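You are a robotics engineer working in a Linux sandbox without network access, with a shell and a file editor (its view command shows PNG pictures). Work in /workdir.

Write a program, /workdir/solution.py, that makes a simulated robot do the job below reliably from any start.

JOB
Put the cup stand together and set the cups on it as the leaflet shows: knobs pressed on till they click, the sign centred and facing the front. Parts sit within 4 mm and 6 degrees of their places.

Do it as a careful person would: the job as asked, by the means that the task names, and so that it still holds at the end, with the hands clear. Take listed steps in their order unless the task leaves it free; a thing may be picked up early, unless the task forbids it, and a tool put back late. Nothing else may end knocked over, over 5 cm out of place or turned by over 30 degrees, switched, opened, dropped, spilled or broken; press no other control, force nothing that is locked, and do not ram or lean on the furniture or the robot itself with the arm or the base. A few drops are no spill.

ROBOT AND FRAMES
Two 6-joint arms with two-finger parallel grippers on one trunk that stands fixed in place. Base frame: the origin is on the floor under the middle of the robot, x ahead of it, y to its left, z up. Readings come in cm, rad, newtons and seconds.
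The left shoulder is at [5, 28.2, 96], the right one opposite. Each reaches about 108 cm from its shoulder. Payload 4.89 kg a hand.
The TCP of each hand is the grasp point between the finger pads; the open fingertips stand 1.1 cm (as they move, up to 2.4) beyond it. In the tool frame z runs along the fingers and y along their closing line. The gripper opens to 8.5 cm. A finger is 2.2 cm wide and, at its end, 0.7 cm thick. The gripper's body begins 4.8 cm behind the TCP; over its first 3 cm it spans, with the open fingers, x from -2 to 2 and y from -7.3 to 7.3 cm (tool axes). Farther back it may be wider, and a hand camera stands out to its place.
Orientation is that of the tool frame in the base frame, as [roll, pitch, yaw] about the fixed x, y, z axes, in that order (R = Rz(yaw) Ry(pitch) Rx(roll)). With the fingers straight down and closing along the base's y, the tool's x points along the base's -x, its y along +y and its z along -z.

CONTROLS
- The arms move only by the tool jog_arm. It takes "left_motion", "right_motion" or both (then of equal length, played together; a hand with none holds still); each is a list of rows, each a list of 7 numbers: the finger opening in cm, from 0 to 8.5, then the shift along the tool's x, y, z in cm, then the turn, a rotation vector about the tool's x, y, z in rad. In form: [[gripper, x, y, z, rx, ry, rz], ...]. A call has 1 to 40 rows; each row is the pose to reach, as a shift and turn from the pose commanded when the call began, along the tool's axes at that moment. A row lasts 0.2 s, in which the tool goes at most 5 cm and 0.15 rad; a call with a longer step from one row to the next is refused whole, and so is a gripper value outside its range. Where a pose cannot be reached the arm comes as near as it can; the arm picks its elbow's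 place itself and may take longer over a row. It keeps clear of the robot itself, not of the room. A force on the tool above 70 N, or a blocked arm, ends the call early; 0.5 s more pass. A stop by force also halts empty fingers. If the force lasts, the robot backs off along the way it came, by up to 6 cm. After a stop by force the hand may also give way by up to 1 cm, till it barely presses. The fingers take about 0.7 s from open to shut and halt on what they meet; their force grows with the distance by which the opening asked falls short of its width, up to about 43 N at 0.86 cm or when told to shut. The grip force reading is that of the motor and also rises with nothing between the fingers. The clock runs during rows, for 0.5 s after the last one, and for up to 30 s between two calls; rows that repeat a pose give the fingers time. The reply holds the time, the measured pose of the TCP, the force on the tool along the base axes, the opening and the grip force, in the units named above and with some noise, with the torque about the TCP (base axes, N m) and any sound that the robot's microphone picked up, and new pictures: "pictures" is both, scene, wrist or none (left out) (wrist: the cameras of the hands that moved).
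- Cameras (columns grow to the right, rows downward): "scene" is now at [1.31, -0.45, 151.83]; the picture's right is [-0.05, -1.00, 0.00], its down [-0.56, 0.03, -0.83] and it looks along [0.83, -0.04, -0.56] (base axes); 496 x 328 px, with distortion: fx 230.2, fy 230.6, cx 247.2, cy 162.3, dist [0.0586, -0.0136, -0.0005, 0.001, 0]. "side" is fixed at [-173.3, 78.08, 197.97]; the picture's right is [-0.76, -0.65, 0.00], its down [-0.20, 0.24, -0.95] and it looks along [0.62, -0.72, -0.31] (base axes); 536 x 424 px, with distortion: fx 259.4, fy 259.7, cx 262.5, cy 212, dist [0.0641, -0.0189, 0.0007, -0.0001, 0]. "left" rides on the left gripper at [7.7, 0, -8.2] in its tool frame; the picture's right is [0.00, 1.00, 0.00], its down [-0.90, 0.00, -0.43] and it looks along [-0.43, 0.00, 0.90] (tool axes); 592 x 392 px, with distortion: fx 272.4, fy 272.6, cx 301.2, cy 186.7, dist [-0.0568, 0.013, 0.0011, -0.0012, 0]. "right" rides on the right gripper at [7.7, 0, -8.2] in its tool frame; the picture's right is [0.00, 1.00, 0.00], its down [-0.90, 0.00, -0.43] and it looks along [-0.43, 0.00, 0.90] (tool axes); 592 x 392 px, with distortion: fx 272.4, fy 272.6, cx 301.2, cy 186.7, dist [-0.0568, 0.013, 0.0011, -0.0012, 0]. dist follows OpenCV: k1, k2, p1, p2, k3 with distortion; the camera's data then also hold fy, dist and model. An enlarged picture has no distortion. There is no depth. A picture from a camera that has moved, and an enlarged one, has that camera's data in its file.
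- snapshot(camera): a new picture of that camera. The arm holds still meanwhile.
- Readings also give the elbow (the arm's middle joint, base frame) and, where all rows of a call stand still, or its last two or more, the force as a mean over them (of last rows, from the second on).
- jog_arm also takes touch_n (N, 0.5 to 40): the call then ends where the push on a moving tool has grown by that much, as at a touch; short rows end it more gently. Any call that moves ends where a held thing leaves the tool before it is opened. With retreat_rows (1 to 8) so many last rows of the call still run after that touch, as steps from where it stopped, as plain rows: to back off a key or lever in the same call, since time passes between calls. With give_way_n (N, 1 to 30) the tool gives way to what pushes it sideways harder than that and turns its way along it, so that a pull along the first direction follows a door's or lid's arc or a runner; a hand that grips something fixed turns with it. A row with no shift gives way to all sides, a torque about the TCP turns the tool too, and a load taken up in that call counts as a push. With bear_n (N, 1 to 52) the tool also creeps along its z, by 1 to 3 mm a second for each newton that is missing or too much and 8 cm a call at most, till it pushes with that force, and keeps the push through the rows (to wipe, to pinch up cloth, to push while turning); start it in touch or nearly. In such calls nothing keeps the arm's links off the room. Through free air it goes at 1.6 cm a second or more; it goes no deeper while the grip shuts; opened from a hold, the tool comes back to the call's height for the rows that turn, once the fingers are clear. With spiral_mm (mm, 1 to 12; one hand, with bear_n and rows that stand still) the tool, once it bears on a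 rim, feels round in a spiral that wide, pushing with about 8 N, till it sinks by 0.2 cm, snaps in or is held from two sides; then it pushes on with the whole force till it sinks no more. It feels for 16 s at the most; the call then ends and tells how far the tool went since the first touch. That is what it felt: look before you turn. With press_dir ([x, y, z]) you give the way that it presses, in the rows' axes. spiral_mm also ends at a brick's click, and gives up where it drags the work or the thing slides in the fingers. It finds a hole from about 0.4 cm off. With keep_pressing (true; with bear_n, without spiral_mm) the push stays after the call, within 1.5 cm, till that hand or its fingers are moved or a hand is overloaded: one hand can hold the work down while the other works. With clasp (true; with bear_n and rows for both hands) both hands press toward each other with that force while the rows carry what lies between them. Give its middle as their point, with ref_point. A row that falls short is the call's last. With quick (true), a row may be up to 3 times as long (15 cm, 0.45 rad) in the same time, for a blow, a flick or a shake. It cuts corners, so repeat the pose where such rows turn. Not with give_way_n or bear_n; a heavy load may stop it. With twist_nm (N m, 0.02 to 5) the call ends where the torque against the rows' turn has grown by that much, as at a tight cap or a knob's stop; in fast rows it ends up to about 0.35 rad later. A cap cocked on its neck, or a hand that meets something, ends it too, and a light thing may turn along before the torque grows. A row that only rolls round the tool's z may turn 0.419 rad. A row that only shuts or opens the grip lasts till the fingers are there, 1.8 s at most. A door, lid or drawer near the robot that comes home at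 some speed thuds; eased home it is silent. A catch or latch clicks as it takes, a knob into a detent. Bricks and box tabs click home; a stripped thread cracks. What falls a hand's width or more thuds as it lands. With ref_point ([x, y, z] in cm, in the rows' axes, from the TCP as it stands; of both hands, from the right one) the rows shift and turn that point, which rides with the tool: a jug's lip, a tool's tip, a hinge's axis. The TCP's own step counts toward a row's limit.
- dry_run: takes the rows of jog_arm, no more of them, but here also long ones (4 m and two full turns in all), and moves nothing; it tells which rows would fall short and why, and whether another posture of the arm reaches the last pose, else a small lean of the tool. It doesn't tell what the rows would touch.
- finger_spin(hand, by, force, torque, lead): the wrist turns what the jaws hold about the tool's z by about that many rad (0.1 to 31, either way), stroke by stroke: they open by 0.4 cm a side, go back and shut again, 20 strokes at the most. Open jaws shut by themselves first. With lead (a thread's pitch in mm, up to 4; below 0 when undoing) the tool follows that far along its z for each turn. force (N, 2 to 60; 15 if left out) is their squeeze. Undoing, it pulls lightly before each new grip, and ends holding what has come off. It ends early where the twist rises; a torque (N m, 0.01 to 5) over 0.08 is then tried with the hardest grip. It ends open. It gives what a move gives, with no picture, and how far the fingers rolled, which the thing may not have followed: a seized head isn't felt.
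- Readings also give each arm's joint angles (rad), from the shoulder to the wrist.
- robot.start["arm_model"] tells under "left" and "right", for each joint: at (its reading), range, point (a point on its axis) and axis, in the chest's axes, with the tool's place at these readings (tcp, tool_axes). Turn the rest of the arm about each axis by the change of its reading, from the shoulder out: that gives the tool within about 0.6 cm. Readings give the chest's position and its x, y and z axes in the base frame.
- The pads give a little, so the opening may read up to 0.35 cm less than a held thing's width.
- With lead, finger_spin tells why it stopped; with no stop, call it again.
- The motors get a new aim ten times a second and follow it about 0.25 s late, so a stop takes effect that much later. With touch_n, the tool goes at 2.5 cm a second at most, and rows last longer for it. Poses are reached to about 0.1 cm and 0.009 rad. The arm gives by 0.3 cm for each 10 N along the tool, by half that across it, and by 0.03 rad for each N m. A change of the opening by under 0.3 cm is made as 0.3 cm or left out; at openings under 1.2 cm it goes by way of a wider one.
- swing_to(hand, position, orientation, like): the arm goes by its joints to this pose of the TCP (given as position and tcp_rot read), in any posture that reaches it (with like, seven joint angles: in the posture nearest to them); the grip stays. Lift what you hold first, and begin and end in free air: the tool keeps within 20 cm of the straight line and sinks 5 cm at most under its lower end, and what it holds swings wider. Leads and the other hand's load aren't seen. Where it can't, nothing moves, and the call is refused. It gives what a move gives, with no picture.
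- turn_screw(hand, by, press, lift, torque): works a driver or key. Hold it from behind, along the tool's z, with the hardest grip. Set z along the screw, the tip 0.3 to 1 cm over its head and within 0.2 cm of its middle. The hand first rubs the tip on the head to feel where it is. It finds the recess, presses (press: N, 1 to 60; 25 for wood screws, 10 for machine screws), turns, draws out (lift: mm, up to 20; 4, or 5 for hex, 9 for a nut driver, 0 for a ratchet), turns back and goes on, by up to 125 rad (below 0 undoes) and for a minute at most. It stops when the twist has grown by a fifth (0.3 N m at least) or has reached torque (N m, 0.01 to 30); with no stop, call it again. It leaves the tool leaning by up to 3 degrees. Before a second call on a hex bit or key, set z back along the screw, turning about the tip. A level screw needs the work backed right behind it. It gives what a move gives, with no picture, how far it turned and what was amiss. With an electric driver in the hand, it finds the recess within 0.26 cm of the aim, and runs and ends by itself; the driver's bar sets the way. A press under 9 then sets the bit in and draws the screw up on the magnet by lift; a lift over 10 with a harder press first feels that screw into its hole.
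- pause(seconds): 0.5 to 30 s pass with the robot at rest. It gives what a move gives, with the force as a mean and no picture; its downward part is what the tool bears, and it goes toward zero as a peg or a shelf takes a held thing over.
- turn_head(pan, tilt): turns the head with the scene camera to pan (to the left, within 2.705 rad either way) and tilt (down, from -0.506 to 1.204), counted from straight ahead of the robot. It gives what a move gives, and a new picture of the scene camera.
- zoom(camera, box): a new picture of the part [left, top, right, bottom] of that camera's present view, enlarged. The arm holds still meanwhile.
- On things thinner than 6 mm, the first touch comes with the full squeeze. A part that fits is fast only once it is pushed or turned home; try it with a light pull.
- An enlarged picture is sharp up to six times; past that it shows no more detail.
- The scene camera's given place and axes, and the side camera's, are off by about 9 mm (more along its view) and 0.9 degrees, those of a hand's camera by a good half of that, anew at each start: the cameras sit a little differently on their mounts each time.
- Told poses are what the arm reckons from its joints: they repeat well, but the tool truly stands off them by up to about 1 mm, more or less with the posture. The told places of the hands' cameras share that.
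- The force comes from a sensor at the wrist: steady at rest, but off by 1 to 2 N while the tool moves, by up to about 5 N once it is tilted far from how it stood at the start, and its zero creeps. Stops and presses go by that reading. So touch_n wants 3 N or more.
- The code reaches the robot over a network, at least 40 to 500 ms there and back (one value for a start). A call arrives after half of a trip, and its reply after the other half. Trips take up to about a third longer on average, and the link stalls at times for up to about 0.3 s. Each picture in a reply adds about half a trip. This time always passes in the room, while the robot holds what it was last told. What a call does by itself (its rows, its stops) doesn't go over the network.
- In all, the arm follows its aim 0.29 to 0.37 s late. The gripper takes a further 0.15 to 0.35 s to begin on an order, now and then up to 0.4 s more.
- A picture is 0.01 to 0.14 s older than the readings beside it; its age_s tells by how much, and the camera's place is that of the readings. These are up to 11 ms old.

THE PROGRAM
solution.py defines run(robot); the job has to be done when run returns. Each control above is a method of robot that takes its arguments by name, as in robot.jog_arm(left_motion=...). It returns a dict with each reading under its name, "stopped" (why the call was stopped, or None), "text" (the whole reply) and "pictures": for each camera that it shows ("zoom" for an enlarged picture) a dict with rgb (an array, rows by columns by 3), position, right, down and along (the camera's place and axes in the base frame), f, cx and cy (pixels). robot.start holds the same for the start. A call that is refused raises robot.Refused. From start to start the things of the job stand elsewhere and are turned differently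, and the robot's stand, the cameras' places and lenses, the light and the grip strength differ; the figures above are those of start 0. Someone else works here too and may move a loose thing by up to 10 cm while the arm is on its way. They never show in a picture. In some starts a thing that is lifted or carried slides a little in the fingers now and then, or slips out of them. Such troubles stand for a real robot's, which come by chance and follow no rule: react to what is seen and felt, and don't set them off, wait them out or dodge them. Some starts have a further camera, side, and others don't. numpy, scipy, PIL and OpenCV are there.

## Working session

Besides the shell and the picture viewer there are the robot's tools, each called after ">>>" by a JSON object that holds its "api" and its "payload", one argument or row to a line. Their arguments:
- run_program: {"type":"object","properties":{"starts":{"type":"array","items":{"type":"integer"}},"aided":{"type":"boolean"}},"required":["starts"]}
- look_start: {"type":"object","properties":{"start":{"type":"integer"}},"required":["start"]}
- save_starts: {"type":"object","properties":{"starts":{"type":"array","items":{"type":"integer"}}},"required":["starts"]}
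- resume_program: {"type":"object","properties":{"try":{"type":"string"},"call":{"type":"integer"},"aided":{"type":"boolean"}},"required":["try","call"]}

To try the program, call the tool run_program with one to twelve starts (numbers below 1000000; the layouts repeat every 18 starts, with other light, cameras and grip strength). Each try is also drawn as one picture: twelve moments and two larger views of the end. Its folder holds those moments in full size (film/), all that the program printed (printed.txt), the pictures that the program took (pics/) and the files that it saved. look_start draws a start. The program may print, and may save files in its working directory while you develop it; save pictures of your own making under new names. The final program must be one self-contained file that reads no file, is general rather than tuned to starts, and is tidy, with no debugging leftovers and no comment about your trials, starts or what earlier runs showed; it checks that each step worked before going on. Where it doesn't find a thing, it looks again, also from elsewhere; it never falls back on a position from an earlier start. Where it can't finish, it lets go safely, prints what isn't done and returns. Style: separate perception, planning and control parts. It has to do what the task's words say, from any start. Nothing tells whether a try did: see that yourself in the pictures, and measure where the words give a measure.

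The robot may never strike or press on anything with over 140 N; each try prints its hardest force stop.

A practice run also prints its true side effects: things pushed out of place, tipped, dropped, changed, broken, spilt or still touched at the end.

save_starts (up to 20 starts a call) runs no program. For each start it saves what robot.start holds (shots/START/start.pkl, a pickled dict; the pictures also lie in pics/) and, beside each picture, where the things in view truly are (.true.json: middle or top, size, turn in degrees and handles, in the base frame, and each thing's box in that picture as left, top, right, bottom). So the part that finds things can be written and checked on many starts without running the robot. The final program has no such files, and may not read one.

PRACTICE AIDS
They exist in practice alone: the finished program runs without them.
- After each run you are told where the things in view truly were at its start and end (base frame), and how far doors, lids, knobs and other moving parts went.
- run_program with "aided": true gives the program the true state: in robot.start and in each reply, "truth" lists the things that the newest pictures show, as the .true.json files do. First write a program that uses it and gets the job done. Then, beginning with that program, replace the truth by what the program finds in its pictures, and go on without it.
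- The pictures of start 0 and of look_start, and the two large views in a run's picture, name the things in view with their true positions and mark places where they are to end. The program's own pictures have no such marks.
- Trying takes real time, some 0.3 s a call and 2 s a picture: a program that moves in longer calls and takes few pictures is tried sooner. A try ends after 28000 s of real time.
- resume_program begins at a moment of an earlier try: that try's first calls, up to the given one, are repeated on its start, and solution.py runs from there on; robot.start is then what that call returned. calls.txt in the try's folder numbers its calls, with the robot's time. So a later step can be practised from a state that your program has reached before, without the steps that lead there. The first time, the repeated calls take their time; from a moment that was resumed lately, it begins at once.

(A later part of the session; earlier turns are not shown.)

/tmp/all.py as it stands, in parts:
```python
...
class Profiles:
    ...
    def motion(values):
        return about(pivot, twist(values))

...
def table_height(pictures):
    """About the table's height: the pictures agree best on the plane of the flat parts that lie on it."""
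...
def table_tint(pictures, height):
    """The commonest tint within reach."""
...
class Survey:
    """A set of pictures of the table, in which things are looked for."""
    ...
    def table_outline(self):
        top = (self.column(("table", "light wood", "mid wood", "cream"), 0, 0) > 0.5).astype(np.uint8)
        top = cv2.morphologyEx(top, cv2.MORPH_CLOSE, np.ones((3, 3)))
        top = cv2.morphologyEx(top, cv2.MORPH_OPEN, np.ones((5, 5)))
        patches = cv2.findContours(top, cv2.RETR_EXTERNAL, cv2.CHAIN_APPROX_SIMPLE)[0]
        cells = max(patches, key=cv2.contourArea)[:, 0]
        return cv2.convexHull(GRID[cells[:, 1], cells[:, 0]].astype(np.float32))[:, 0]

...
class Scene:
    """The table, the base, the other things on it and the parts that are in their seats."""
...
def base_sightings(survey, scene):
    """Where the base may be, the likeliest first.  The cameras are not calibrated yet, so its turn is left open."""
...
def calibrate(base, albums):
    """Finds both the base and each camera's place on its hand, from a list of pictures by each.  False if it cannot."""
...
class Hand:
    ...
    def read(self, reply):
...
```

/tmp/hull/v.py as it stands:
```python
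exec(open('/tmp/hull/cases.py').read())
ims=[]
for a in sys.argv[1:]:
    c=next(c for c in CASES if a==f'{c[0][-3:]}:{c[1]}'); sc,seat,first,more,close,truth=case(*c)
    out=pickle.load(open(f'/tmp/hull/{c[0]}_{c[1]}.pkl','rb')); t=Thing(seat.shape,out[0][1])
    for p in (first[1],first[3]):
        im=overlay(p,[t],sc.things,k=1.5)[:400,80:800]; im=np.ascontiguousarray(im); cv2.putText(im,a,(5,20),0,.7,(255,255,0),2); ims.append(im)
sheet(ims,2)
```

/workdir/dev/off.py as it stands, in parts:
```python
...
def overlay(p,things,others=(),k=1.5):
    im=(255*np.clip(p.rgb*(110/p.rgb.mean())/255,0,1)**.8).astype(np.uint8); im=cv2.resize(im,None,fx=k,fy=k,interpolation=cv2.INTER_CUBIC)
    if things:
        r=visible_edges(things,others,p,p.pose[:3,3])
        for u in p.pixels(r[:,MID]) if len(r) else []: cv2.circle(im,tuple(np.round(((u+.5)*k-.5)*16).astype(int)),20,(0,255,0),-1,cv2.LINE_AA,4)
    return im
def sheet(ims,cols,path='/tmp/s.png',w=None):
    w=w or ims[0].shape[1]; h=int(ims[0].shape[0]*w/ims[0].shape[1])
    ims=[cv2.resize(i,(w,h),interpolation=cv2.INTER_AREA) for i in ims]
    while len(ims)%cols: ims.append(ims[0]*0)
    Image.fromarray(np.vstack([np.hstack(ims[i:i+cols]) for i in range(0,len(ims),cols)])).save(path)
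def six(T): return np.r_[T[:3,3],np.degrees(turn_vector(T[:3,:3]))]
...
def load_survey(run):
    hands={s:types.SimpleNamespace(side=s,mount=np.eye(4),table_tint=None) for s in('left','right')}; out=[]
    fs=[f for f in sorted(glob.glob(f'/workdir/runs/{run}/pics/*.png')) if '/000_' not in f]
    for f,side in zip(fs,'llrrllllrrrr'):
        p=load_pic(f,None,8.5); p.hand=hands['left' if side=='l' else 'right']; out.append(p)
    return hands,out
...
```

```bash
cd /workdir/dev && cat src/d1_fit.py src/d2_search.py src/c_picture.py
```

```text
# ---- Measuring: a part's edges are laid over the edges in the pictures ----

ON_TABLE = (2, 2, 0, 0, 0, 0.3)
FREE = (1, 1, 1, 0.2, 0.2, 0.2)
FAINTEST_EDGE = 2.0


@dataclass
class Fit:
    """How the things and the camera had to move, and how many edge samples there were to see.

    The support is the share of them that was found; the weakest is that share among those across the worst direction.
    """
    motion: np.ndarray
    mount: np.ndarray
    seen: float = 0.0
    support: float = 0.0
    weakest: float = 0.0

    @property
    def good(self):
        return self.support > 0.55 and self.weakest > 0.3 and self.seen >= 6

    @property
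    def merit(self):
        return 0.8 * self.support + 0.2 * self.weakest


class Profiles:
    """The edges that a picture has near each edge sample, along a line across it."""

    def __init__(self, picture, camera, rows, slack):
        self.on_hand = rows is picture.pads
        pixels = picture.pixels(rows[:, MID], camera)
        scale = picture.data["f"] / np.linalg.norm(rows[:, MID] - camera[:3, 3], axis=1)
        along = picture.pixels(rows[:, MID] + rows[:, EXTENT], camera) - pixels
        keep = (pixels > 4).all(1) & (pixels < picture.size - 5).all(1) & (np.linalg.norm(along, axis=1) > 0.3)
        self.picture, self.rows, self.pixels, self.scale = picture, rows[keep], pixels[keep], scale[keep]
        if not keep.any():
            return
        along = along[keep]
        self.normals = unit(along[:, ::-1] * (1, -1))
        outward = picture.pixels(self.rows[:, MID] + 0.05 * self.rows[:, OUTWARD], camera) - self.pixels
        self.normals *= np.where((self.normals * outward).sum(1) < 0, -1, 1)[:, None]
        reach = math.ceil(np.clip(slack * np.median(self.scale), 4, 60))
        offsets = np.arange(-reach - 1.5, reach + 1.6, 0.5)
        grid = (self.pixels[:, None, None] + offsets[:, None, None] * self.normals[:, None, None]
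                + np.linspace(-1, 1, 7)[:, None] * along[:, None, None]).astype(np.float32)
        colours = cv2.remap(picture.smooth, grid.reshape(len(grid), -1, 2), None, cv2.INTER_CUBIC,
                            borderMode=cv2.BORDER_REPLICATE).reshape(len(grid), len(offsets), 7, 3).mean(2)
        change = (colours[:, 4:] - colours[:, :-4]) / 2
        strength = np.linalg.norm(change, axis=2) * (self.rows[:, TONE, None] * change.sum(2) >= 0)
        before, here, after = strength[:, :-2], strength[:, 1:-1], strength[:, 2:]
        self.strength = here * ((here > before) & (here >= after) & (here > FAINTEST_EDGE))
        self.offsets = offsets[3:-3] + 0.25 * (before - after) / np.minimum(before - 2 * here + after, -1e-6)

    def nearest(self, expected, width):
        """For each sample, the offset of the strongest edge near the expected one, and the trust in it."""
        score = np.sqrt(self.strength) * np.exp(-0.5 * ((self.offsets - expected[:, None]) / width[:, None]) ** 2)
        pick = np.arange(len(score)), score.argmax(1)
        return self.offsets[pick], np.minimum(self.strength[pick] / 6, 1) * (score[pick] > 0.05)


def fit(things, pictures, spread, slack, others=(), pivot=None, mount_spread=(0,) * 6, pads=False):
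    """Moves the things as one body until their edges lie on those in the pictures.

    The spread tells how far they may be off along and about the pivot's axes, the slack how far to search.
    With a mount spread, the place of the camera on the hand is fitted as well; the hand's own pads help in that.
    """
    pivot = shift(*things[0].middle()) if pivot is None else rigid(pivot)
    spread = np.array([*spread, *mount_spread], float)
    free = np.nonzero(spread)[0]
    values = np.zeros(12)

    def motion(values):
        return about(pivot, twist(values))

    def across(profiles, values, since):
        points = profiles.rows[:, MID]
        points = points if profiles.on_hand else apply(motion(values) @ inverse(motion(since)), points)
        pixels = profiles.picture.pixels(points, profiles.picture.pose @ twist(values[6:]))
        return ((pixels - profiles.pixels) * profiles.normals).sum(1)

    for reach in (slack, slack / 2, slack / 4, 0.1, 0.1):
        moved = [thing.moved(motion(values)) for thing in things]
        views = []
        for picture in pictures:
            camera = picture.pose @ twist(values[6:])
            rows = visible_edges(moved, others, picture, camera[:3, 3])
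            views += [Profiles(picture, camera, rows, 1.3 * reach)] if len(rows) else []
            views += [Profiles(picture, camera, picture.pads, 1.3 * reach)] if pads else []
        views = [view for view in views if len(view.rows)]
        if not views:
            return Fit(np.eye(4), np.eye(4))
        slopes = [np.array([across(view, values + 1e-4 * np.eye(12)[k], values) / 1e-4 for k in free])
                  .reshape(len(free), len(view.rows)).T for view in views]
        weight = np.concatenate([view.rows[:, WEIGHT] for view in views])
        scale = np.concatenate([view.scale for view in views])
        slope, step = np.vstack(slopes), np.zeros(len(free))
        for share in (0.7, 0.55, 0.45, 0.35, 0.3):
            found, trust = np.hstack([view.nearest(rows @ step, np.maximum(share * reach * view.scale, 1.5))
                                      for view, rows in zip(views, slopes)])
            width = np.maximum(share * reach * scale * 0.7, 0.6)
            pull = weight * trust / (width ** 2 + (found - slope @ step) ** 2) / 4
            step = np.linalg.solve(slope.T @ (slope * pull[:, None]) + np.diag(spread[free] ** -2.0),
                                   slope.T @ (pull * found) - values[free] / spread[free] ** 2)
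        values[free] += step
    close = np.abs(found - slope @ step) < np.maximum(0.06 * scale, 1.2)
    backed = weight * close * np.minimum(1.5 * trust, 1)
    support = backed.sum() / weight.sum()
    gain = slope[:, free < 3] / scale[:, None]
    doubt = 1.5 * np.eye(gain.shape[1])
    shares = np.linalg.solve(gain.T @ (gain * weight[:, None]) + doubt, gain.T @ (gain * backed[:, None]) + support * doubt)
    return Fit(motion(values), twist(values[6:]), weight.sum(), support, np.linalg.eigvals(shares).real.min())


def visible_edges(things, others, picture, eye):
    """The edge samples of the things that neither another thing nor a finger hides."""
    visible = []
    for thing in things:
        rows = thing.shape.outline(thing.pose, eye)
        screens = [picture.screen] + [t.shape.screen.moved(t.pose) for t in things if t is not thing]
        screens += [t.solid().grown(0.05) for t in others]
        visible.append(rows[~Solid.union(screens).hides(eye, rows[:, MID])])
    return np.vstack(visible)


# ---- Finding: a part's sections are swept over maps of what the pictures show at each height ----

# Brightness, red over green and green over blue, as logarithms and compared with the table: means and spreads.
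MATERIALS = {
    "table": ((-0.05, 0.0, 0.0), (0.3, 0.022, 0.035)),
    "dark wood": ((-0.65, 0.17, 0.08), (0.35, 0.05, 0.06)),
    "mid wood": ((-0.8, 0.2, 0.28), (0.4, 0.06, 0.08)),
    "light wood": ((0.1, 0.035, 0.13), (0.4, 0.035, 0.035)),
    "cream": ((0.5, -0.035, -0.05), (0.16, 0.04, 0.03)),
    "black": ((-0.8, -0.07, -0.15), (0.35, 0.05, 0.06)),
    "white": ((0.25, -0.13, -0.19), (0.4, 0.04, 0.06)),
    "green": ((-0.9, -0.33, 0.1), (0.45, 0.09, 0.12)),
    "red": ((-1.1, 1.1, -0.18), (0.6, 0.4, 0.15)),
}
MADE_OF = {BASE: ["dark wood"], POST: ["dark wood"], SIDE: ["mid wood"], KNOB: ["black"], SIGN: ["cream", "white"],
           SHELF: ["light wood"], RACK: ["light wood", "mid wood"], HOLDER: ["light wood", "cream"],
           LEAFLET_FOOT: ["white", "cream"]}
FAINTEST_SIGHTING = 0.12
CELL = 0.4
GRID = np.stack(np.meshgrid(np.arange(48, 132, CELL), np.arange(-76, 70, CELL), indexing="ij"), -1)
IN_REACH = (np.abs(GRID[..., 0] - 86) < 20) & (np.abs(GRID[..., 1]) < 45)


def tints(picture):
    red, green, blue = np.moveaxis(np.log(cv2.GaussianBlur(picture.rgb, (0, 0), 0.8) + 4), -1, 0)
    return np.dstack([(red + green + blue) / 3, red - green, green - blue])


def from_above(picture, image, height, hidden=None):
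    """The image as it lies on a level plane, and where the picture shows that plane."""
    points = np.column_stack([GRID.reshape(-1, 2), np.full(GRID[..., 0].size, height)])
    pixels = picture.pixels(points).reshape(GRID.shape).astype(np.float32)
    shown = ~(picture.mask(picture.screen) if hidden is None else hidden)
    return (cv2.remap(image, pixels, None, cv2.INTER_LINEAR),
            cv2.remap(shown.astype(np.uint8), pixels, None, cv2.INTER_NEAREST) > 0)


def table_height(pictures):
    """About the table's height: the pictures agree best on the plane of the flat parts that lie on it."""
    greys = [tints(picture)[..., 0] for picture in pictures]

    def agreement(height):
        details = []
        for picture, grey in zip(pictures, greys):
            flat, shown = from_above(picture, grey, height)
            detail = cv2.GaussianBlur(flat, (0, 0), 1.5) - cv2.GaussianBlur(flat, (0, 0), 6)
            details.append(np.clip(detail, -0.1, 0.1) * (shown & IN_REACH))
        return sum((a * b).sum() for a, b in itertools.combinations(details, 2))

    rough = max(np.arange(56, 96, 2.0), key=agreement)
    return float(max(rough + np.arange(-1.5, 1.6, 0.5), key=agreement)) - 1.5


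def table_tint(pictures, height):
    """The commonest tint within reach."""
    flats = [from_above(picture, tints(picture), height) for picture in pictures]
    samples = np.vstack([flat[shown & IN_REACH] for flat, shown in flats])
    tint = np.median(samples, 0)
    for _ in range(20):
        tint = np.average(samples, 0, np.exp(-0.5 * (((samples - tint) / (0.3, 0.03, 0.03)) ** 2).sum(1)))
    return tint


def materials(picture):
    """For each material, how likely each pixel shows it."""
    tint = tints(picture) - picture.hand.table_tint
    odds = {name: (1 + (((tint - mean) / spread) ** 2).sum(2) / 8) ** -5.5 / np.prod(spread) ** 0.5
            for name, (mean, spread) in MATERIALS.items()}
    total = sum(odds.values()) + 1e-3
    return {name: (chance / total).astype(np.float32) for name, chance in odds.items()}


def made_of(thing, fallen=False):
    """The materials that the thing shows.  The sign's back, which comes up when it falls, is plain wood."""
    if thing.shape is SIGN and (fallen or thing.is_fallen()):
        return (*MADE_OF[SIGN], "light wood")
    return (thing.colour,) if thing.colour else tuple(MADE_OF[thing.shape])


class Survey:
    """A set of pictures of the table, in which things are looked for."""

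    def __init__(self, pictures, height):
        self.pictures, self.height = pictures, height
        self.chances = [materials(picture) for picture in pictures]
        self.look_past([])

    def look_past(self, known):
        """From now on, what these things cover in the pictures counts as not seen."""
        screen = Solid.union(thing.shape.screen.moved(thing.pose).grown(0.15) for thing in known)
        self.hidden = [picture.mask(picture.screen + screen) for picture in self.pictures]
        self.known, self.columns = list(known), {}

    def column(self, names, low, high):
        """How well the pictures agree with these materials standing on each cell between two levels."""
        if (names, low, high) not in self.columns:
            total = count = 0
            for picture, chance, hidden in zip(self.pictures, self.chances, self.hidden):
                image = sum(chance[name] for name in names)
                flats, shown = zip(*(from_above(picture, image, self.height + z, hidden) for z in {low, high}))
                weight = np.mean(shown, 0, np.float32)
                total, count = total + np.where(shown, flats, 1).min(0) * weight, count + weight
            self.columns[names, low, high] = total / np.maximum(count, 1)
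        return self.columns[names, low, high]

    def table_outline(self):
        top = (self.column(("table", "light wood", "mid wood", "cream"), 0, 0) > 0.5).astype(np.uint8)
        top = cv2.morphologyEx(top, cv2.MORPH_CLOSE, np.ones((3, 3)))
        top = cv2.morphologyEx(top, cv2.MORPH_OPEN, np.ones((5, 5)))
        patches = cv2.findContours(top, cv2.RETR_EXTERNAL, cv2.CHAIN_APPROX_SIMPLE)[0]
        cells = max(patches, key=cv2.contourArea)[:, 0]
        return cv2.convexHull(GRID[cells[:, 1], cells[:, 0]].astype(np.float32))[:, 0]

    def bare_table(self):
        """The cells on which nothing but the table shows."""
        top = (self.column(("table", "light wood"), 0, 0) > 0.5).astype(np.uint8)
        return cv2.morphologyEx(top, cv2.MORPH_CLOSE, np.ones((4, 4))) > 0

    def candidates(self, group, allowed, count, yaws=None):
        """The likeliest places, as scores and poses, of a group of things that rests at the origin."""
        radius = max(np.linalg.norm(thing.corners()[:, :2], axis=1).max() for thing in group)
        kernels = footprint_kernels(group, radius)
        best, best_yaw = np.full(GRID.shape[:2], -1.0, np.float32), np.zeros(GRID.shape[:2])
        for yaw in yaws_of(group[0], np.clip(1 / radius, 0.07, 0.4)) if yaws is None else yaws:
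            score = 0
            for key, kernel in kernels.items():
                middle = (len(kernel) - 1) / 2
                spin = cv2.getRotationMatrix2D((middle, middle), math.degrees(yaw), 1)
                score += cv2.filter2D(self.column(*key), -1, cv2.warpAffine(kernel, spin, kernel.shape)) / len(kernels)
            best_yaw[score > best] = yaw
            best = np.maximum(best, score)
        best[~allowed] = -1
        found = []
        for _ in range(count):
            cell = np.unravel_index(best.argmax(), best.shape)
            found.append((float(best[cell]), upright(*GRID[cell], self.height, best_yaw[cell])))
            best[covered(group[0].solid().grown(1.0).moved(found[-1][1]))] = -1
        return found

    def find(self, group, allowed, count=1):
        """Up to so many sightings of the group, the best first, each as its merit and its things."""
        sightings = []
        for score, place in self.candidates(group, allowed, count + 2):
            if score > FAINTEST_SIGHTING:
                things = [thing.moved(place) for thing in group]
                match = fit(things, self.pictures, ON_TABLE, 1.0, self.known)
                if match.support > 0.4:
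                    sightings.append((score * match.support, [thing.moved(match.motion) for thing in things]))
        return sorted(sightings, key=lambda sighting: -sighting[0])[:count]


def yaws_of(thing, step):
    """Turns about the upright axis, so far apart, that make the thing look different."""
    return [0.0] if thing.shape.symmetry > 2 and abs(thing.pose[2, 2]) > 0.9 else np.arange(0, 2 * math.pi - 0.01, step)


def covered(solid, cells=GRID):
    """The cells over which a solid stands."""
    mask = np.zeros(cells.shape[:2], np.uint8)
    for corners in solid.corners().reshape(-1, 8, 3):
        outline = np.round((corners[:, 1::-1] - cells[0, 0, ::-1]) / CELL * 16).astype(np.int32)
        cv2.fillConvexPoly(mask, cv2.convexHull(outline), 1, shift=4)
    return mask > 0


def footprint_kernels(group, radius):
    """For each material and pair of levels, a filter that likes it under the things and dislikes it around them."""
    span = np.arange(-math.ceil(radius / CELL) - 4, math.ceil(radius / CELL) + 5) * CELL
    cells = np.stack(np.meshgrid(span, span, indexing="ij"), -1)
    footprints = {}
    for thing in group:
        solid = thing.solid()
        for k in np.nonzero(8 * solid.halves.prod(1) > 2)[0]:
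            box = Solid(solid.poses[k:k + 1], solid.halves[k:k + 1])
            low, high = np.sort(box.corners()[:, 2])[[0, -1]]
            key = made_of(thing), round(0.7 * low + 0.3 * high, 1), round(high - 0.2, 1)
            footprints[key] = footprints.get(key, False) | covered(box.grown(-0.15), cells)
    kernels = {}
    for key, inside in footprints.items():
        wider = cv2.dilate(inside.astype(np.uint8), cv2.getStructuringElement(cv2.MORPH_ELLIPSE, (7, 7)))
        around = (wider > 0) & ~inside
        kernels[key] = (inside / inside.sum() - 0.7 * around / around.sum()).astype(np.float32)
    return kernels


def face_shows(picture, thing, points, names):
    """How much of these materials the picture shows at the thing's points; None if it shows too few of them."""
    points = apply(thing.pose, points)
    points = points[picture.shows(points) & ~thing.shape.screen.moved(thing.pose).hides(picture.pose[:3, 3], points)]
    if len(points) < 10:
        return None
    column, row = np.round(picture.pixels(points)).astype(int).T
    chance = materials(picture)
    return float(sum(chance[name][row, column] for name in names).mean())


# =============================================================================
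# PERCEPTION
# =============================================================================


class Picture:
    """A picture, with the hand whose camera took it and the fingers that hide a part of it."""

    def __init__(self, data, hand):
        self.data, self.hand = data, hand
        self.screen = fingers(hand.opening).grown(0.3).moved(hand.pose)
        self.pads = moved_edges(pad_edges(hand.opening), hand.pose)
        self.rgb = np.asarray(data["rgb"], np.float32)
        self.size = np.array(self.rgb.shape[1::-1])
        self.told = rigid(pose(data["position"], np.array([data["right"], data["down"], data["along"]]).T))
        self.smooth = cv2.GaussianBlur(self.rgb, (0, 0), 0.7) * (100 / max(self.rgb.mean(), 40))

    @property
    def pose(self):
        return self.told @ self.hand.mount

    def pixels(self, points, camera=None):
        return project(self.data, self.pose if camera is None else camera, points)

    def shows(self, points):
        pixels = self.pixels(points)
        inside = (pixels > 1).all(1) & (pixels < self.size - 2).all(1)
        return inside & ~self.screen.hides(self.pose[:3, 3], points)

    def mask(self, solid):
        """The pixels that a solid in front of the camera covers."""
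        mask = np.zeros(self.rgb.shape[:2], np.uint8)
        for corners in solid.corners().reshape(-1, 8, 3):
            if ((corners - self.pose[:3, 3]) @ self.pose[:3, 2]).min() > 0:
                cv2.fillConvexPoly(mask, cv2.convexHull(np.round(self.pixels(corners)).astype(np.int32)), 1)
        return mask > 0


def project(lens, camera, points):
    local = (points - camera[:3, 3]) @ camera[:3, :3]
    x, y = np.clip(local[:, :2] / np.maximum(local[:, 2:], 0.01), -2, 2).T
    if "dist" in lens:
        k1, k2, p1, p2, _ = lens["dist"]
        r2 = x * x + y * y
        gain = 1 + k1 * r2 + k2 * r2 * r2
        x, y = x * gain + 2 * p1 * x * y + p2 * (r2 + 2 * x * x), y * gain + p1 * (r2 + 2 * y * y) + 2 * p2 * x * y
    return np.stack([lens["f"] * x + lens["cx"], lens.get("fy", lens["f"]) * y + lens["cy"]], 1)


def zoom_box(lens, camera, points, margin=14):
    """The part of the view that holds the points, or None if that is about all of it."""
    size = np.array(lens["rgb"].shape[1::-1])
    pixels = np.clip(project(lens, camera, points), 0, size)
    low, high = pixels.min(0) - margin, pixels.max(0) + margin
    share = max(*(high - low) / size, 0.2)
    if share > 0.85:
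        return None
    corner = np.clip((low + high - share * size) / 2, 0, size - share * size)
    return [int(v) for v in (*corner, *(corner + share * size))]
```

```bash
cd /workdir && head -60 runs/027_start212/dev.log | cut -c1-200; ls runs/027_start212 | head -50; ls runs/027_start212/pics | head -40; cat dev/t_cal.py; cat /tmp/v.py
```

```text
SURVEY
 #1 t2 l n4 g8.5  -> [ 57.15  22.48 112.02] op 8.51 F [-0.1, 0.0, -0.2] T [0.02, 0.02, -0.03]  
 #2 t4 l n8 g8.5  -> [ 57.96  36.99 114.  ] op 8.51 F [0.3, -0.9, 0.3] T [0.13, 0.05, 0.02]  
 #4 t7 l n10 g8.5  -> [ 62.06   8.98 113.93] op 8.51 F [0.3, -0.5, 0.1] T [0.06, 0.08, 0.0]  
 #6 t11 l n12 g8.5  -> [ 50.05  42.06 114.07] op 8.51 F [0.8, -0.9, 0.3] T [0.11, 0.11, 0.02]  
 #7 t12 r n2 g8.5  -> [ 62.02 -31.31 111.97] op 8.51 F [-0.5, 0.6, -1.4] T [-0.09, -0.09, -0.03]  
 #8 t14 r n8 g8.5  -> [ 58.01 -46.94 114.09] op 8.51 F [-1.0, 1.0, -0.4] T [-0.14, -0.13, -0.06]  
 #10 t18 r n10 g8.5  -> [ 62.08 -19.02 113.82] op 8.51 F [-0.9, -0.6, -1.0] T [0.08, -0.17, -0.01]  
 #12 t21 r n10 g8.5  -> [ 50.01 -42.06 113.95] op 8.51 F [-0.8, 0.8, -0.5] T [-0.11, -0.12, -0.05]  
 #13 t27 l n15 g8.5  -> [86.39  5.69 98.66] op 8.51 F [0.4, -0.8, 0.4] T [0.13, 0.09, 0.0]  
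 #15 t31 l n14 g8.5  -> [ 87.67  11.26 100.32] op 8.51 F [0.0, -0.3, 0.7] T [0.06, 0.03, -0.01]  
 #17 t37 l n23 g8.5  -> [ 86.58   2.34 102.72] op 8.51 F [0.7, -0.3, 0.4] T [0.05, 0.12, -0.01]  
 #18 t38 l n1 g8.5  -> [ 86.58   2.34 102.72] op 8.51 F [0.4, -0.3, 0.3] T [0.04, 0.08, -0.01]  
 #20 t43 l n22 g8.5  -> [77.14 16.53 98.45] op 8.51 F [0.0, -0.1, 1.2] T [0.1, 0.08, 0.0]  
 #22 t47 l n12 g8.5  -> [ 49.91  41.97 113.86] op 8.51 F [0.6, -0.9, 0.1] T [0.14, 0.09, 0.01]  
 #23 t51 r n16 g8.5  -> [83.72  2.32 98.85] op 8.51 F [-1.2, 0.2, -0.7] T [-0.03, -0.19, -0.04]  
 #25 t55 r n14 g8.5  -> [ 87.82  -2.13 100.27] op 8.51 F [-1.0, 1.1, -0.8] T [-0.11, -0.14, -0.07]  
 #27 t60 r n22 g8.5  -> [ 84.28   5.35 102.16] op 8.51 F [-1.6, 1.2, -1.6] T [-0.15, -0.3, -0.1]  
 #28 t61 r n1 g8.5  -> [ 84.15   5.31 102.17] op 8.51 F [-1.5, 0.4, -1.3] T [-0.04, -0.26, -0.06]  
 #30 t66 r n20 g8.5  -> [77.13 -6.78 98.51] op 8.51 F [-2.2, 1.0, -1.8] T [-0.02, -0.34, -0.2]  
 #32 t70 r n13 g8.5  -> [ 49.86 -42.01 113.95] op 8.51 F [-0.9, 0.3, -0.9] T [-0.04, -0.13, -0.02]  
 #33 t89 l n10 g8.5  -> [77.41 57.17 99.38] op 8.51 F [0.1, -0.5, -0.1] T [0.07, 0.03, 0.0]  
 #35 t93 l n13 g8.5  -> [ 81.22  61.55 101.45] op 8.51 F [-0.2, -0.2, 0.1] T [0.02, -0.03, 0.0]  
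 #37 t98 l n23 g8.5  -> [ 80.55  52.43 103.3 ] op 8.51 F [0.3, -0.1, -0.2] T [0.01, 0.06, -0.02]  
 #38 t99 l n1 g8.5  -> [ 80.55  52.44 103.3 ] op 8.51 F [0.3, -0.1, 0.2] T [0.02, 0.05, -0.02]  
 #40 t106 l n26 g8.5  -> [65.43 68.83 98.56] op 8.51 F [-0.1, -0.3, 1.0] T [0.11, 0.05, 0.0]  
 #42 t110 l n17 g8.5  -> [ 49.86  42.   114.03] op 8.51 F [0.9, -0.2, 0.5] T [0.02, 0.14, -0.01]  
 #43 t116 r n27 g8.5  -> [ 60.24  39.31 100.64] op 8.51 F [-1.9, 1.2, -1.4] T [-0.02, -0.3, -0.22]  {'right hand out of reach, approached as far as the arm can': 'row 26 (row 26: the arm would meet th
 #45 t120 r n14 g8.5  -> [68.45 34.38 99.57] op 8.51 F [-1.8, 1.9, -1.6] T [-0.06, -0.25, -0.26]  
 #47 t126 r n22 g8.5  -> [ 63.15  42.13 101.15] op 8.51 F [-3.0, 0.9, -1.5] T [0.05, -0.4, -0.29]  {'right hand out of reach, approached as far as the arm can': 'row 22 (row 22: the arm would meet the
 #48 t127 r n1 g8.5  -> [ 63.16  42.12 101.14] op 8.51 F [-2.9, 1.0, -1.5] T [0.03, -0.38, -0.3]  {'right hand out of reach, approached as far as the arm can': 'row 1 (row 1: the arm would meet the ot
 #50 t128 r n15 g8.5  -> [ 63.16  42.12 101.13] op 8.51 F [-2.5, 1.1, -1.6] T [0.02, -0.36, -0.29]  {'right hand out of reach, approached as far as the arm can': 'row 1 (row 1: the arm would meet the 
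 #52 t136 r n35 g8.5  -> [ 50.21 -42.11 113.76] op 8.51 F [-0.7, 0.8, -1.5] T [-0.12, -0.14, -0.05]  
SETBACK the base was not found
SURVEY
 #53 t152 l n2 g8.5  -> [ 49.87  41.99 111.97] op 8.51 F [0.3, -0.5, 0.5] T [0.08, 0.07, 0.02]  
 #54 t154 l n4 g8.5  -> [ 58.08  37.02 114.05] op 8.51 F [-0.1, -0.6, 0.2] T [0.1, 0.01, 0.0]  
 #56 t157 l n10 g8.5  -> [ 62.04   8.99 114.01] op 8.51 F [0.0, -0.2, -0.2] T [0.04, 0.01, -0.02]  
 #58 t161 l n12 g8.5  -> [ 49.91  41.97 113.95] op 8.51 F [0.5, -1.0, 0.1] T [0.16, 0.09, 0.02]  
 #59 t162 r n2 g8.5  -> [ 50.24 -42.07 112.02] op 8.51 F [-0.9, 0.4, -0.5] T [-0.04, -0.14, -0.02]  
 #60 t164 r n4 g8.5  -> [ 58.01 -46.98 113.98] op 8.51 F [-1.0, 0.3, -1.2] T [-0.05, -0.17, -0.04]  
 #62 t167 r n10 g8.5  -> [ 61.86 -18.92 113.98] op 8.51 F [-1.4, 0.1, -0.6] T [-0.02, -0.23, -0.03]  
 #64 t170 r n10 g8.5  -> [ 49.95 -42.02 114.04] op 8.51 F [-0.8, 0.9, -0.9] T [-0.12, -0.12, -0.04]  
 #65 t176 l n15 g8.5  -> [86.6   5.76 98.86] op 8.51 F [0.2, -0.1, 0.5] T [0.01, 0.07, -0.03]  
 #67 t180 l n14 g8.5  -> [ 87.66  11.34 100.27] op 8.51 F [-0.1, -0.2, -0.1] T [0.03, -0.03, -0.01]  
 #69 t186 l n23 g8.5  -> [ 86.58   2.35 102.77] op 8.51 F [0.4, -0.8, 0.2] T [0.14, 0.07, 0.0]  
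 #70 t187 l n1 g8.5  -> [ 86.65   2.34 102.75] op 8.51 F [0.4, -0.8, 0.1] T [0.13, 0.08, 0.0]  
 #72 t192 l n22 g8.5  -> [76.92 16.43 98.58] op 8.51 F [-0.3, -0.6, 0.8] T [0.13, 0.02, 0.04]  
 #74 t196 l n12 g8.5  -> [ 49.94  41.91 114.04] op 8.51 F [0.8, -0.7, 0.2] T [0.11, 0.12, 0.01]  
 #75 t200 r n16 g8.5  -> [83.77  2.19 98.77] op 8.51 F [-1.7, 1.1, -0.8] T [-0.13, -0.25, -0.1]  
 #77 t204 r n14 g8.5  -> [ 87.92  -2.13 100.17] op 8.51 F [-1.2, 0.8, -1.2] T [-0.06, -0.2, -0.08]  
 #79 t209 r n22 g8.5  -> [ 84.18   5.38 102.2 ] op 8.51 F [-1.4, 0.5, 0.0] T [-0.05, -0.2, -0.06]  
 #80 t210 r n1 g8.5  -> [ 84.28   5.41 102.09] op 8.51 F [-1.1, 0.4, -0.8] T [-0.05, -0.2, -0.04]  
 #82 t215 r n20 g8.5  -> [76.92 -6.85 98.63] op 8.51 F [-1.6, 1.7, -1.1] T [-0.12, -0.22, -0.2]  
 #84 t219 r n13 g8.5  -> [ 50.17 -42.03 114.04] op 8.51 F [-1.1, 0.8, -1.7] T [-0.1, -0.21, -0.06]  
 #85 t237 l n10 g8.5  -> [77.38 57.15 99.3 ] op 8.51 F [-0.2, -0.3, 0.0] T [0.06, -0.01, 0.0]  
 #87 t241 l n13 g8.5  -> [ 81.21  61.41 101.45] op 8.51 F [-0.1, 0.1, 0.0] T [-0.01, 0.0, 0.0]  
 #89 t246 l n23 g8.5  -> [ 80.61  52.46 103.27] op 8.51 F [0.8, -0.5, -0.2] T [0.05, 0.14, 0.0]  
 #90 t248 l n1 g8.5  -> [ 80.47  52.44 103.34] op 8.51 F [0.5, 0.1, -0.1] T [-0.02, 0.1, -0.02]  
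 #92 t254 l n26 g8.5  -> [65.35 68.78 98.51] op 8.51 F [-0.3, -0.7, 1.3] T [0.18, 0.04, 0.05]  
calls.txt
dev.log
film
film.png
pics
printed.txt
solution.py
000_left.json
000_left.png
000_right.json
000_right.png
000_scene.json
000_scene.png
000_side.json
000_side.png
003_left.json
003_left.png
006_left.json
006_left.png
011_right.json
011_right.png
013_right.json
013_right.png
018_zoom.json
018_zoom.png
020_zoom.json
020_zoom.png
024_zoom.json
024_zoom.png
027_zoom.json
027_zoom.png
031_zoom.json
031_zoom.png
033_zoom.json
033_zoom.png
037_zoom.json
037_zoom.png
040_zoom.json
040_zoom.png
044_zoom.json
044_zoom.png
046_zoom.json
046_zoom.png
050_zoom.json
050_zoom.png
053_zoom.json
053_zoom.png
exec(open('/workdir/dev/off.py').read())
cal={}
for path in sorted(glob.glob('/workdir/runs/010*/log.pkl')):
    truth,hands,pics=load_log(path)
    b0=[t for t in true_things(truth) if t.shape is BASE][0]
    for side,h in hands.items():
        t0=time.time()
        b=Thing(BASE,shift(.5,-.4,.5)@b0.pose); V=[p for p in pics if p.hand is h]
        for k in range(2):
            f=fit([b],V,(2,2,2,0,0,.2),(1.5,.5)[k],mount_spread=(.6,.6,.6,.015,.015,.015))
            b.pose=f.motion@b.pose; h.mount=h.mount@f.mount
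        each=[fit([b],[p],ON_TABLE,.3) for p in V]
        print(path[-11:-8],side[0],six(inverse(b0.pose)@b.pose)[[0,1,2,5]],six(h.mount),round(f.support,2),np.array([apart(e.motion@b.pose,b.pose) for e in each]),round(time.time()-t0,1))
    cal[path]={s:h.mount for s,h in hands.items()}
pickle.dump(cal,open('/tmp/cal.pkl','wb'))
exec(open('/workdir/dev/off.py').read())
run=sys.argv[1]; calls=[int(c) for c in sys.argv[3:]]; pf=pic_files(run); ims=[]
for c in calls:
    im=np.array(Image.open(pf[c]).convert('RGB').resize((592,392))); im=(255*np.clip(im*(110/im.mean())/255,0,1)**.8).astype(np.uint8); cv2.putText(im,str(c),(5,22),0,.7,(255,255,0),2); ims.append(im)
    print(c,json.load(open(pf[c][:-4]+'.json'))['position'])
sheet(ims,int(sys.argv[2]))
```

```bash
cd /workdir && cat > /tmp/c212.py <<'E'
exec(open('/workdir/dev/off.py').read())
run=sys.argv[1]
hands,pics=load_survey(run)
print(len(pics))
sv=pics[:4]; L=pics[4:8]; R=pics[8:12]
h=table_height(sv); print('height',h)
for hd in hands.values(): hd.table_tint=table_tint([p for p in sv if p.hand is hd],h)
sc=Scene(h); s=Survey(sv,h); sc.table=s.table_outline()
bs=base_sightings(s,sc)
for b in bs: print(six(b.pose))
base=bs[0]
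albums=[sv[:2]+L,sv[2:]+R]
_fit=fit
def fit(*a,**k):
    r=_fit(*a,**k); print('   fit',a[3],'sup %.2f weak %.2f'%(r.support,r.weakest),six(r.motion@a[0][0].pose)[[0,1,2,5]],six(a[1][0].hand.mount@r.mount)); return r
print(calibrate(base,albums),six(base.pose))
sheet([overlay(p,[base]) for p in pics],3,w=640)
E
python /tmp/c212.py 027_start212
```

```text
12
height 73.0
[94.4   4.8  73.    0.    0.    4.01]
[82.4 57.2 73.   0.   0.   0. ]
   fit 1.6 sup 0.47 weak 0.43 [95.63  4.28 72.66  3.48] [ 0.12  0.41  0.22 -0.3  -0.72  0.65]
   fit 0.5 sup 0.47 weak 0.43 [95.72  4.28 72.46  3.52] [ 0.18  0.13  0.43 -0.5  -0.77  0.6 ]
   fit 0.5 sup 0.46 weak 0.42 [  95.76    4.29   72.4  -176.45] [ 0.19 -0.01  0.5  -0.63 -0.76  0.59]
   fit 0.5 sup 0.46 weak 0.42 [95.77  4.29 72.37  3.54] [ 0.22 -0.05  0.55 -0.64 -0.8   0.58]
   fit 1.6 sup 0.44 weak 0.36 [94.81  5.01 73.69  3.7 ] [ 0.72  0.32 -0.77 -0.43 -0.34  0.64]
   fit 0.5 sup 0.44 weak 0.37 [94.8   5.01 73.73  3.65] [ 0.72  0.35 -0.82 -0.42 -0.36  0.67]
   fit 0.5 sup 0.43 weak 0.35 [  94.8     5.02   73.75 -176.31] [ 0.67  0.37 -0.87 -0.42 -0.3   0.67]
   fit 0.5 sup 0.44 weak 0.36 [94.8   5.02 73.74  3.65] [ 0.71  0.37 -0.85 -0.4  -0.35  0.68]
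   fit 1.6 sup 0.44 weak 0.33 [95.59  4.54 72.26  3.82] [ 0.3   0.34  0.15 -0.01 -0.71  0.33]
   fit 0.5 sup 0.48 weak 0.41 [95.86  4.52 72.65  3.69] [ 0.5   0.76  0.07 -0.09 -1.    0.26]
   fit 0.5 sup 0.49 weak 0.42 [  95.91    4.45   73.09 -176.3 ] [ 0.11  1.04 -0.32 -0.15 -0.65  0.48]
   fit 0.5 sup 0.51 weak 0.45 [95.91  4.45 73.08  3.69] [ 0.12  1.04 -0.32 -0.14 -0.67  0.48]
   fit 1.6 sup 0.72 weak 0.56 [94.14  2.67 71.62 94.12] [ 0.68 -0.73  1.6  -0.44 -0.63 -0.04]
   fit 0.5 sup 0.72 weak 0.57 [94.07  2.73 71.47 94.14] [ 0.76 -0.9   1.68 -0.46 -0.65 -0.06]
   fit 0.5 sup 0.75 weak 0.63 [ 94.03   2.78  71.37 -85.87] [ 0.8  -0.99  1.72 -0.46 -0.64 -0.06]
   fit 0.5 sup 0.73 weak 0.61 [94.05  2.76 71.42 94.13] [ 0.78 -0.95  1.69 -0.47 -0.64 -0.05]
   fit 1.6 sup 0.42 weak 0.31 [ 93.18   2.58  76.33 -85.83] [ 1.37  1.33 -0.4  -0.1  -1.41 -0.69]
   fit 0.5 sup 0.46 weak 0.31 [ 92.96   2.74  77.63 -85.71] [ 1.4   2.01 -1.55 -0.09 -1.27 -0.62]
   fit 0.5 sup 0.46 weak 0.31 [92.83  2.78 78.01 94.28] [ 1.41  2.29 -1.86  0.07 -1.22 -0.59]
   fit 0.5 sup 0.49 weak 0.35 [ 92.66   2.82  78.5  -85.62] [ 1.45  2.82 -2.27  0.49 -1.2  -0.63]
   fit 1.6 sup 0.36 weak 0.30 [ 92.5    1.02  75.5  -84.22] [-0.67 -0.21 -0.67 -0.24  1.28 -0.71]
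   fit 0.5 sup 0.39 weak 0.33 [ 92.68   1.    75.42 -83.89] [-0.81  0.05 -0.83  0.02  1.55 -0.86]
   fit 0.5 sup 0.42 weak 0.36 [93.07  1.   74.84 96.46] [-0.43  0.12 -0.41  0.56  1.31 -1.41]
   fit 0.5 sup 0.45 weak 0.40 [ 93.11   1.02  74.87 -83.5 ] [-0.22  0.39 -0.42  0.96  1.12 -1.69]
   fit 1.6 sup 0.41 weak 0.35 [95.3   5.29 71.58  4.36] [-0.24  0.94 -1.69 -0.22  0.04  0.07]
   fit 0.5 sup 0.41 weak 0.35 [95.27  5.3  71.67  4.35] [-0.25  0.99 -1.79 -0.22  0.05  0.14]
   fit 0.5 sup 0.40 weak 0.33 [  95.27    5.31   71.68 -175.66] [-0.26  1.   -1.81 -0.21  0.06  0.15]
   fit 0.5 sup 0.41 weak 0.36 [95.27  5.31 71.68  4.35] [-0.26  1.01 -1.81 -0.2   0.06  0.14]
   fit 1.6 sup 0.35 weak 0.30 [ 91.97   1.27  76.69 -84.84] [-0.26 -0.94  0.1  -0.87  0.38 -1.33]
   fit 0.5 sup 0.37 weak 0.32 [ 92.08   1.2   76.55 -83.94] [-0.39 -1.01  0.33 -0.74  0.43 -1.62]
   fit 0.5 sup 0.37 weak 0.33 [92.09  1.19 76.54 96.07] [-0.39 -1.01  0.34 -0.73  0.43 -1.64]
   fit 0.5 sup 0.37 weak 0.32 [ 92.09   1.19  76.53 -83.92] [-0.38 -1.02  0.35 -0.73  0.43 -1.64]
   fit 0.3 sup 0.71 weak 0.63 [ 94.02   2.79  71.34 -85.87] [ 0.82 -1.01  1.74 -0.45 -0.65 -0.06]
   fit 1.6 sup 0.49 weak 0.26 [ 93.72   2.58  72.9  -86.52] [ 0.66 -0.33 -0.75 -1.27 -0.82 -0.81]
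   fit 0.5 sup 0.51 weak 0.29 [ 93.72   2.49  73.13 -86.58] [ 0.67 -0.16 -0.86 -1.23 -0.82 -0.89]
   fit 0.3 sup 0.50 weak 0.28 [ 93.75   2.49  73.08 -86.6 ] [ 0.6  -0.15 -0.76 -1.13 -0.73 -0.82]
   fit 0.3 sup 0.54 weak 0.46 [ 93.66   2.48  72.21 -86.28] [ 1.06 -1.23  1.59 -0.92 -1.29 -0.04]
   fit 0.3 sup 0.44 weak 0.37 [ 93.61   2.58  72.21 -86.17] [ 0.52 -0.1  -0.65 -0.72 -0.81 -1.35]
False [ 93.61   2.58  72.21   0.     0.   -86.17]
```

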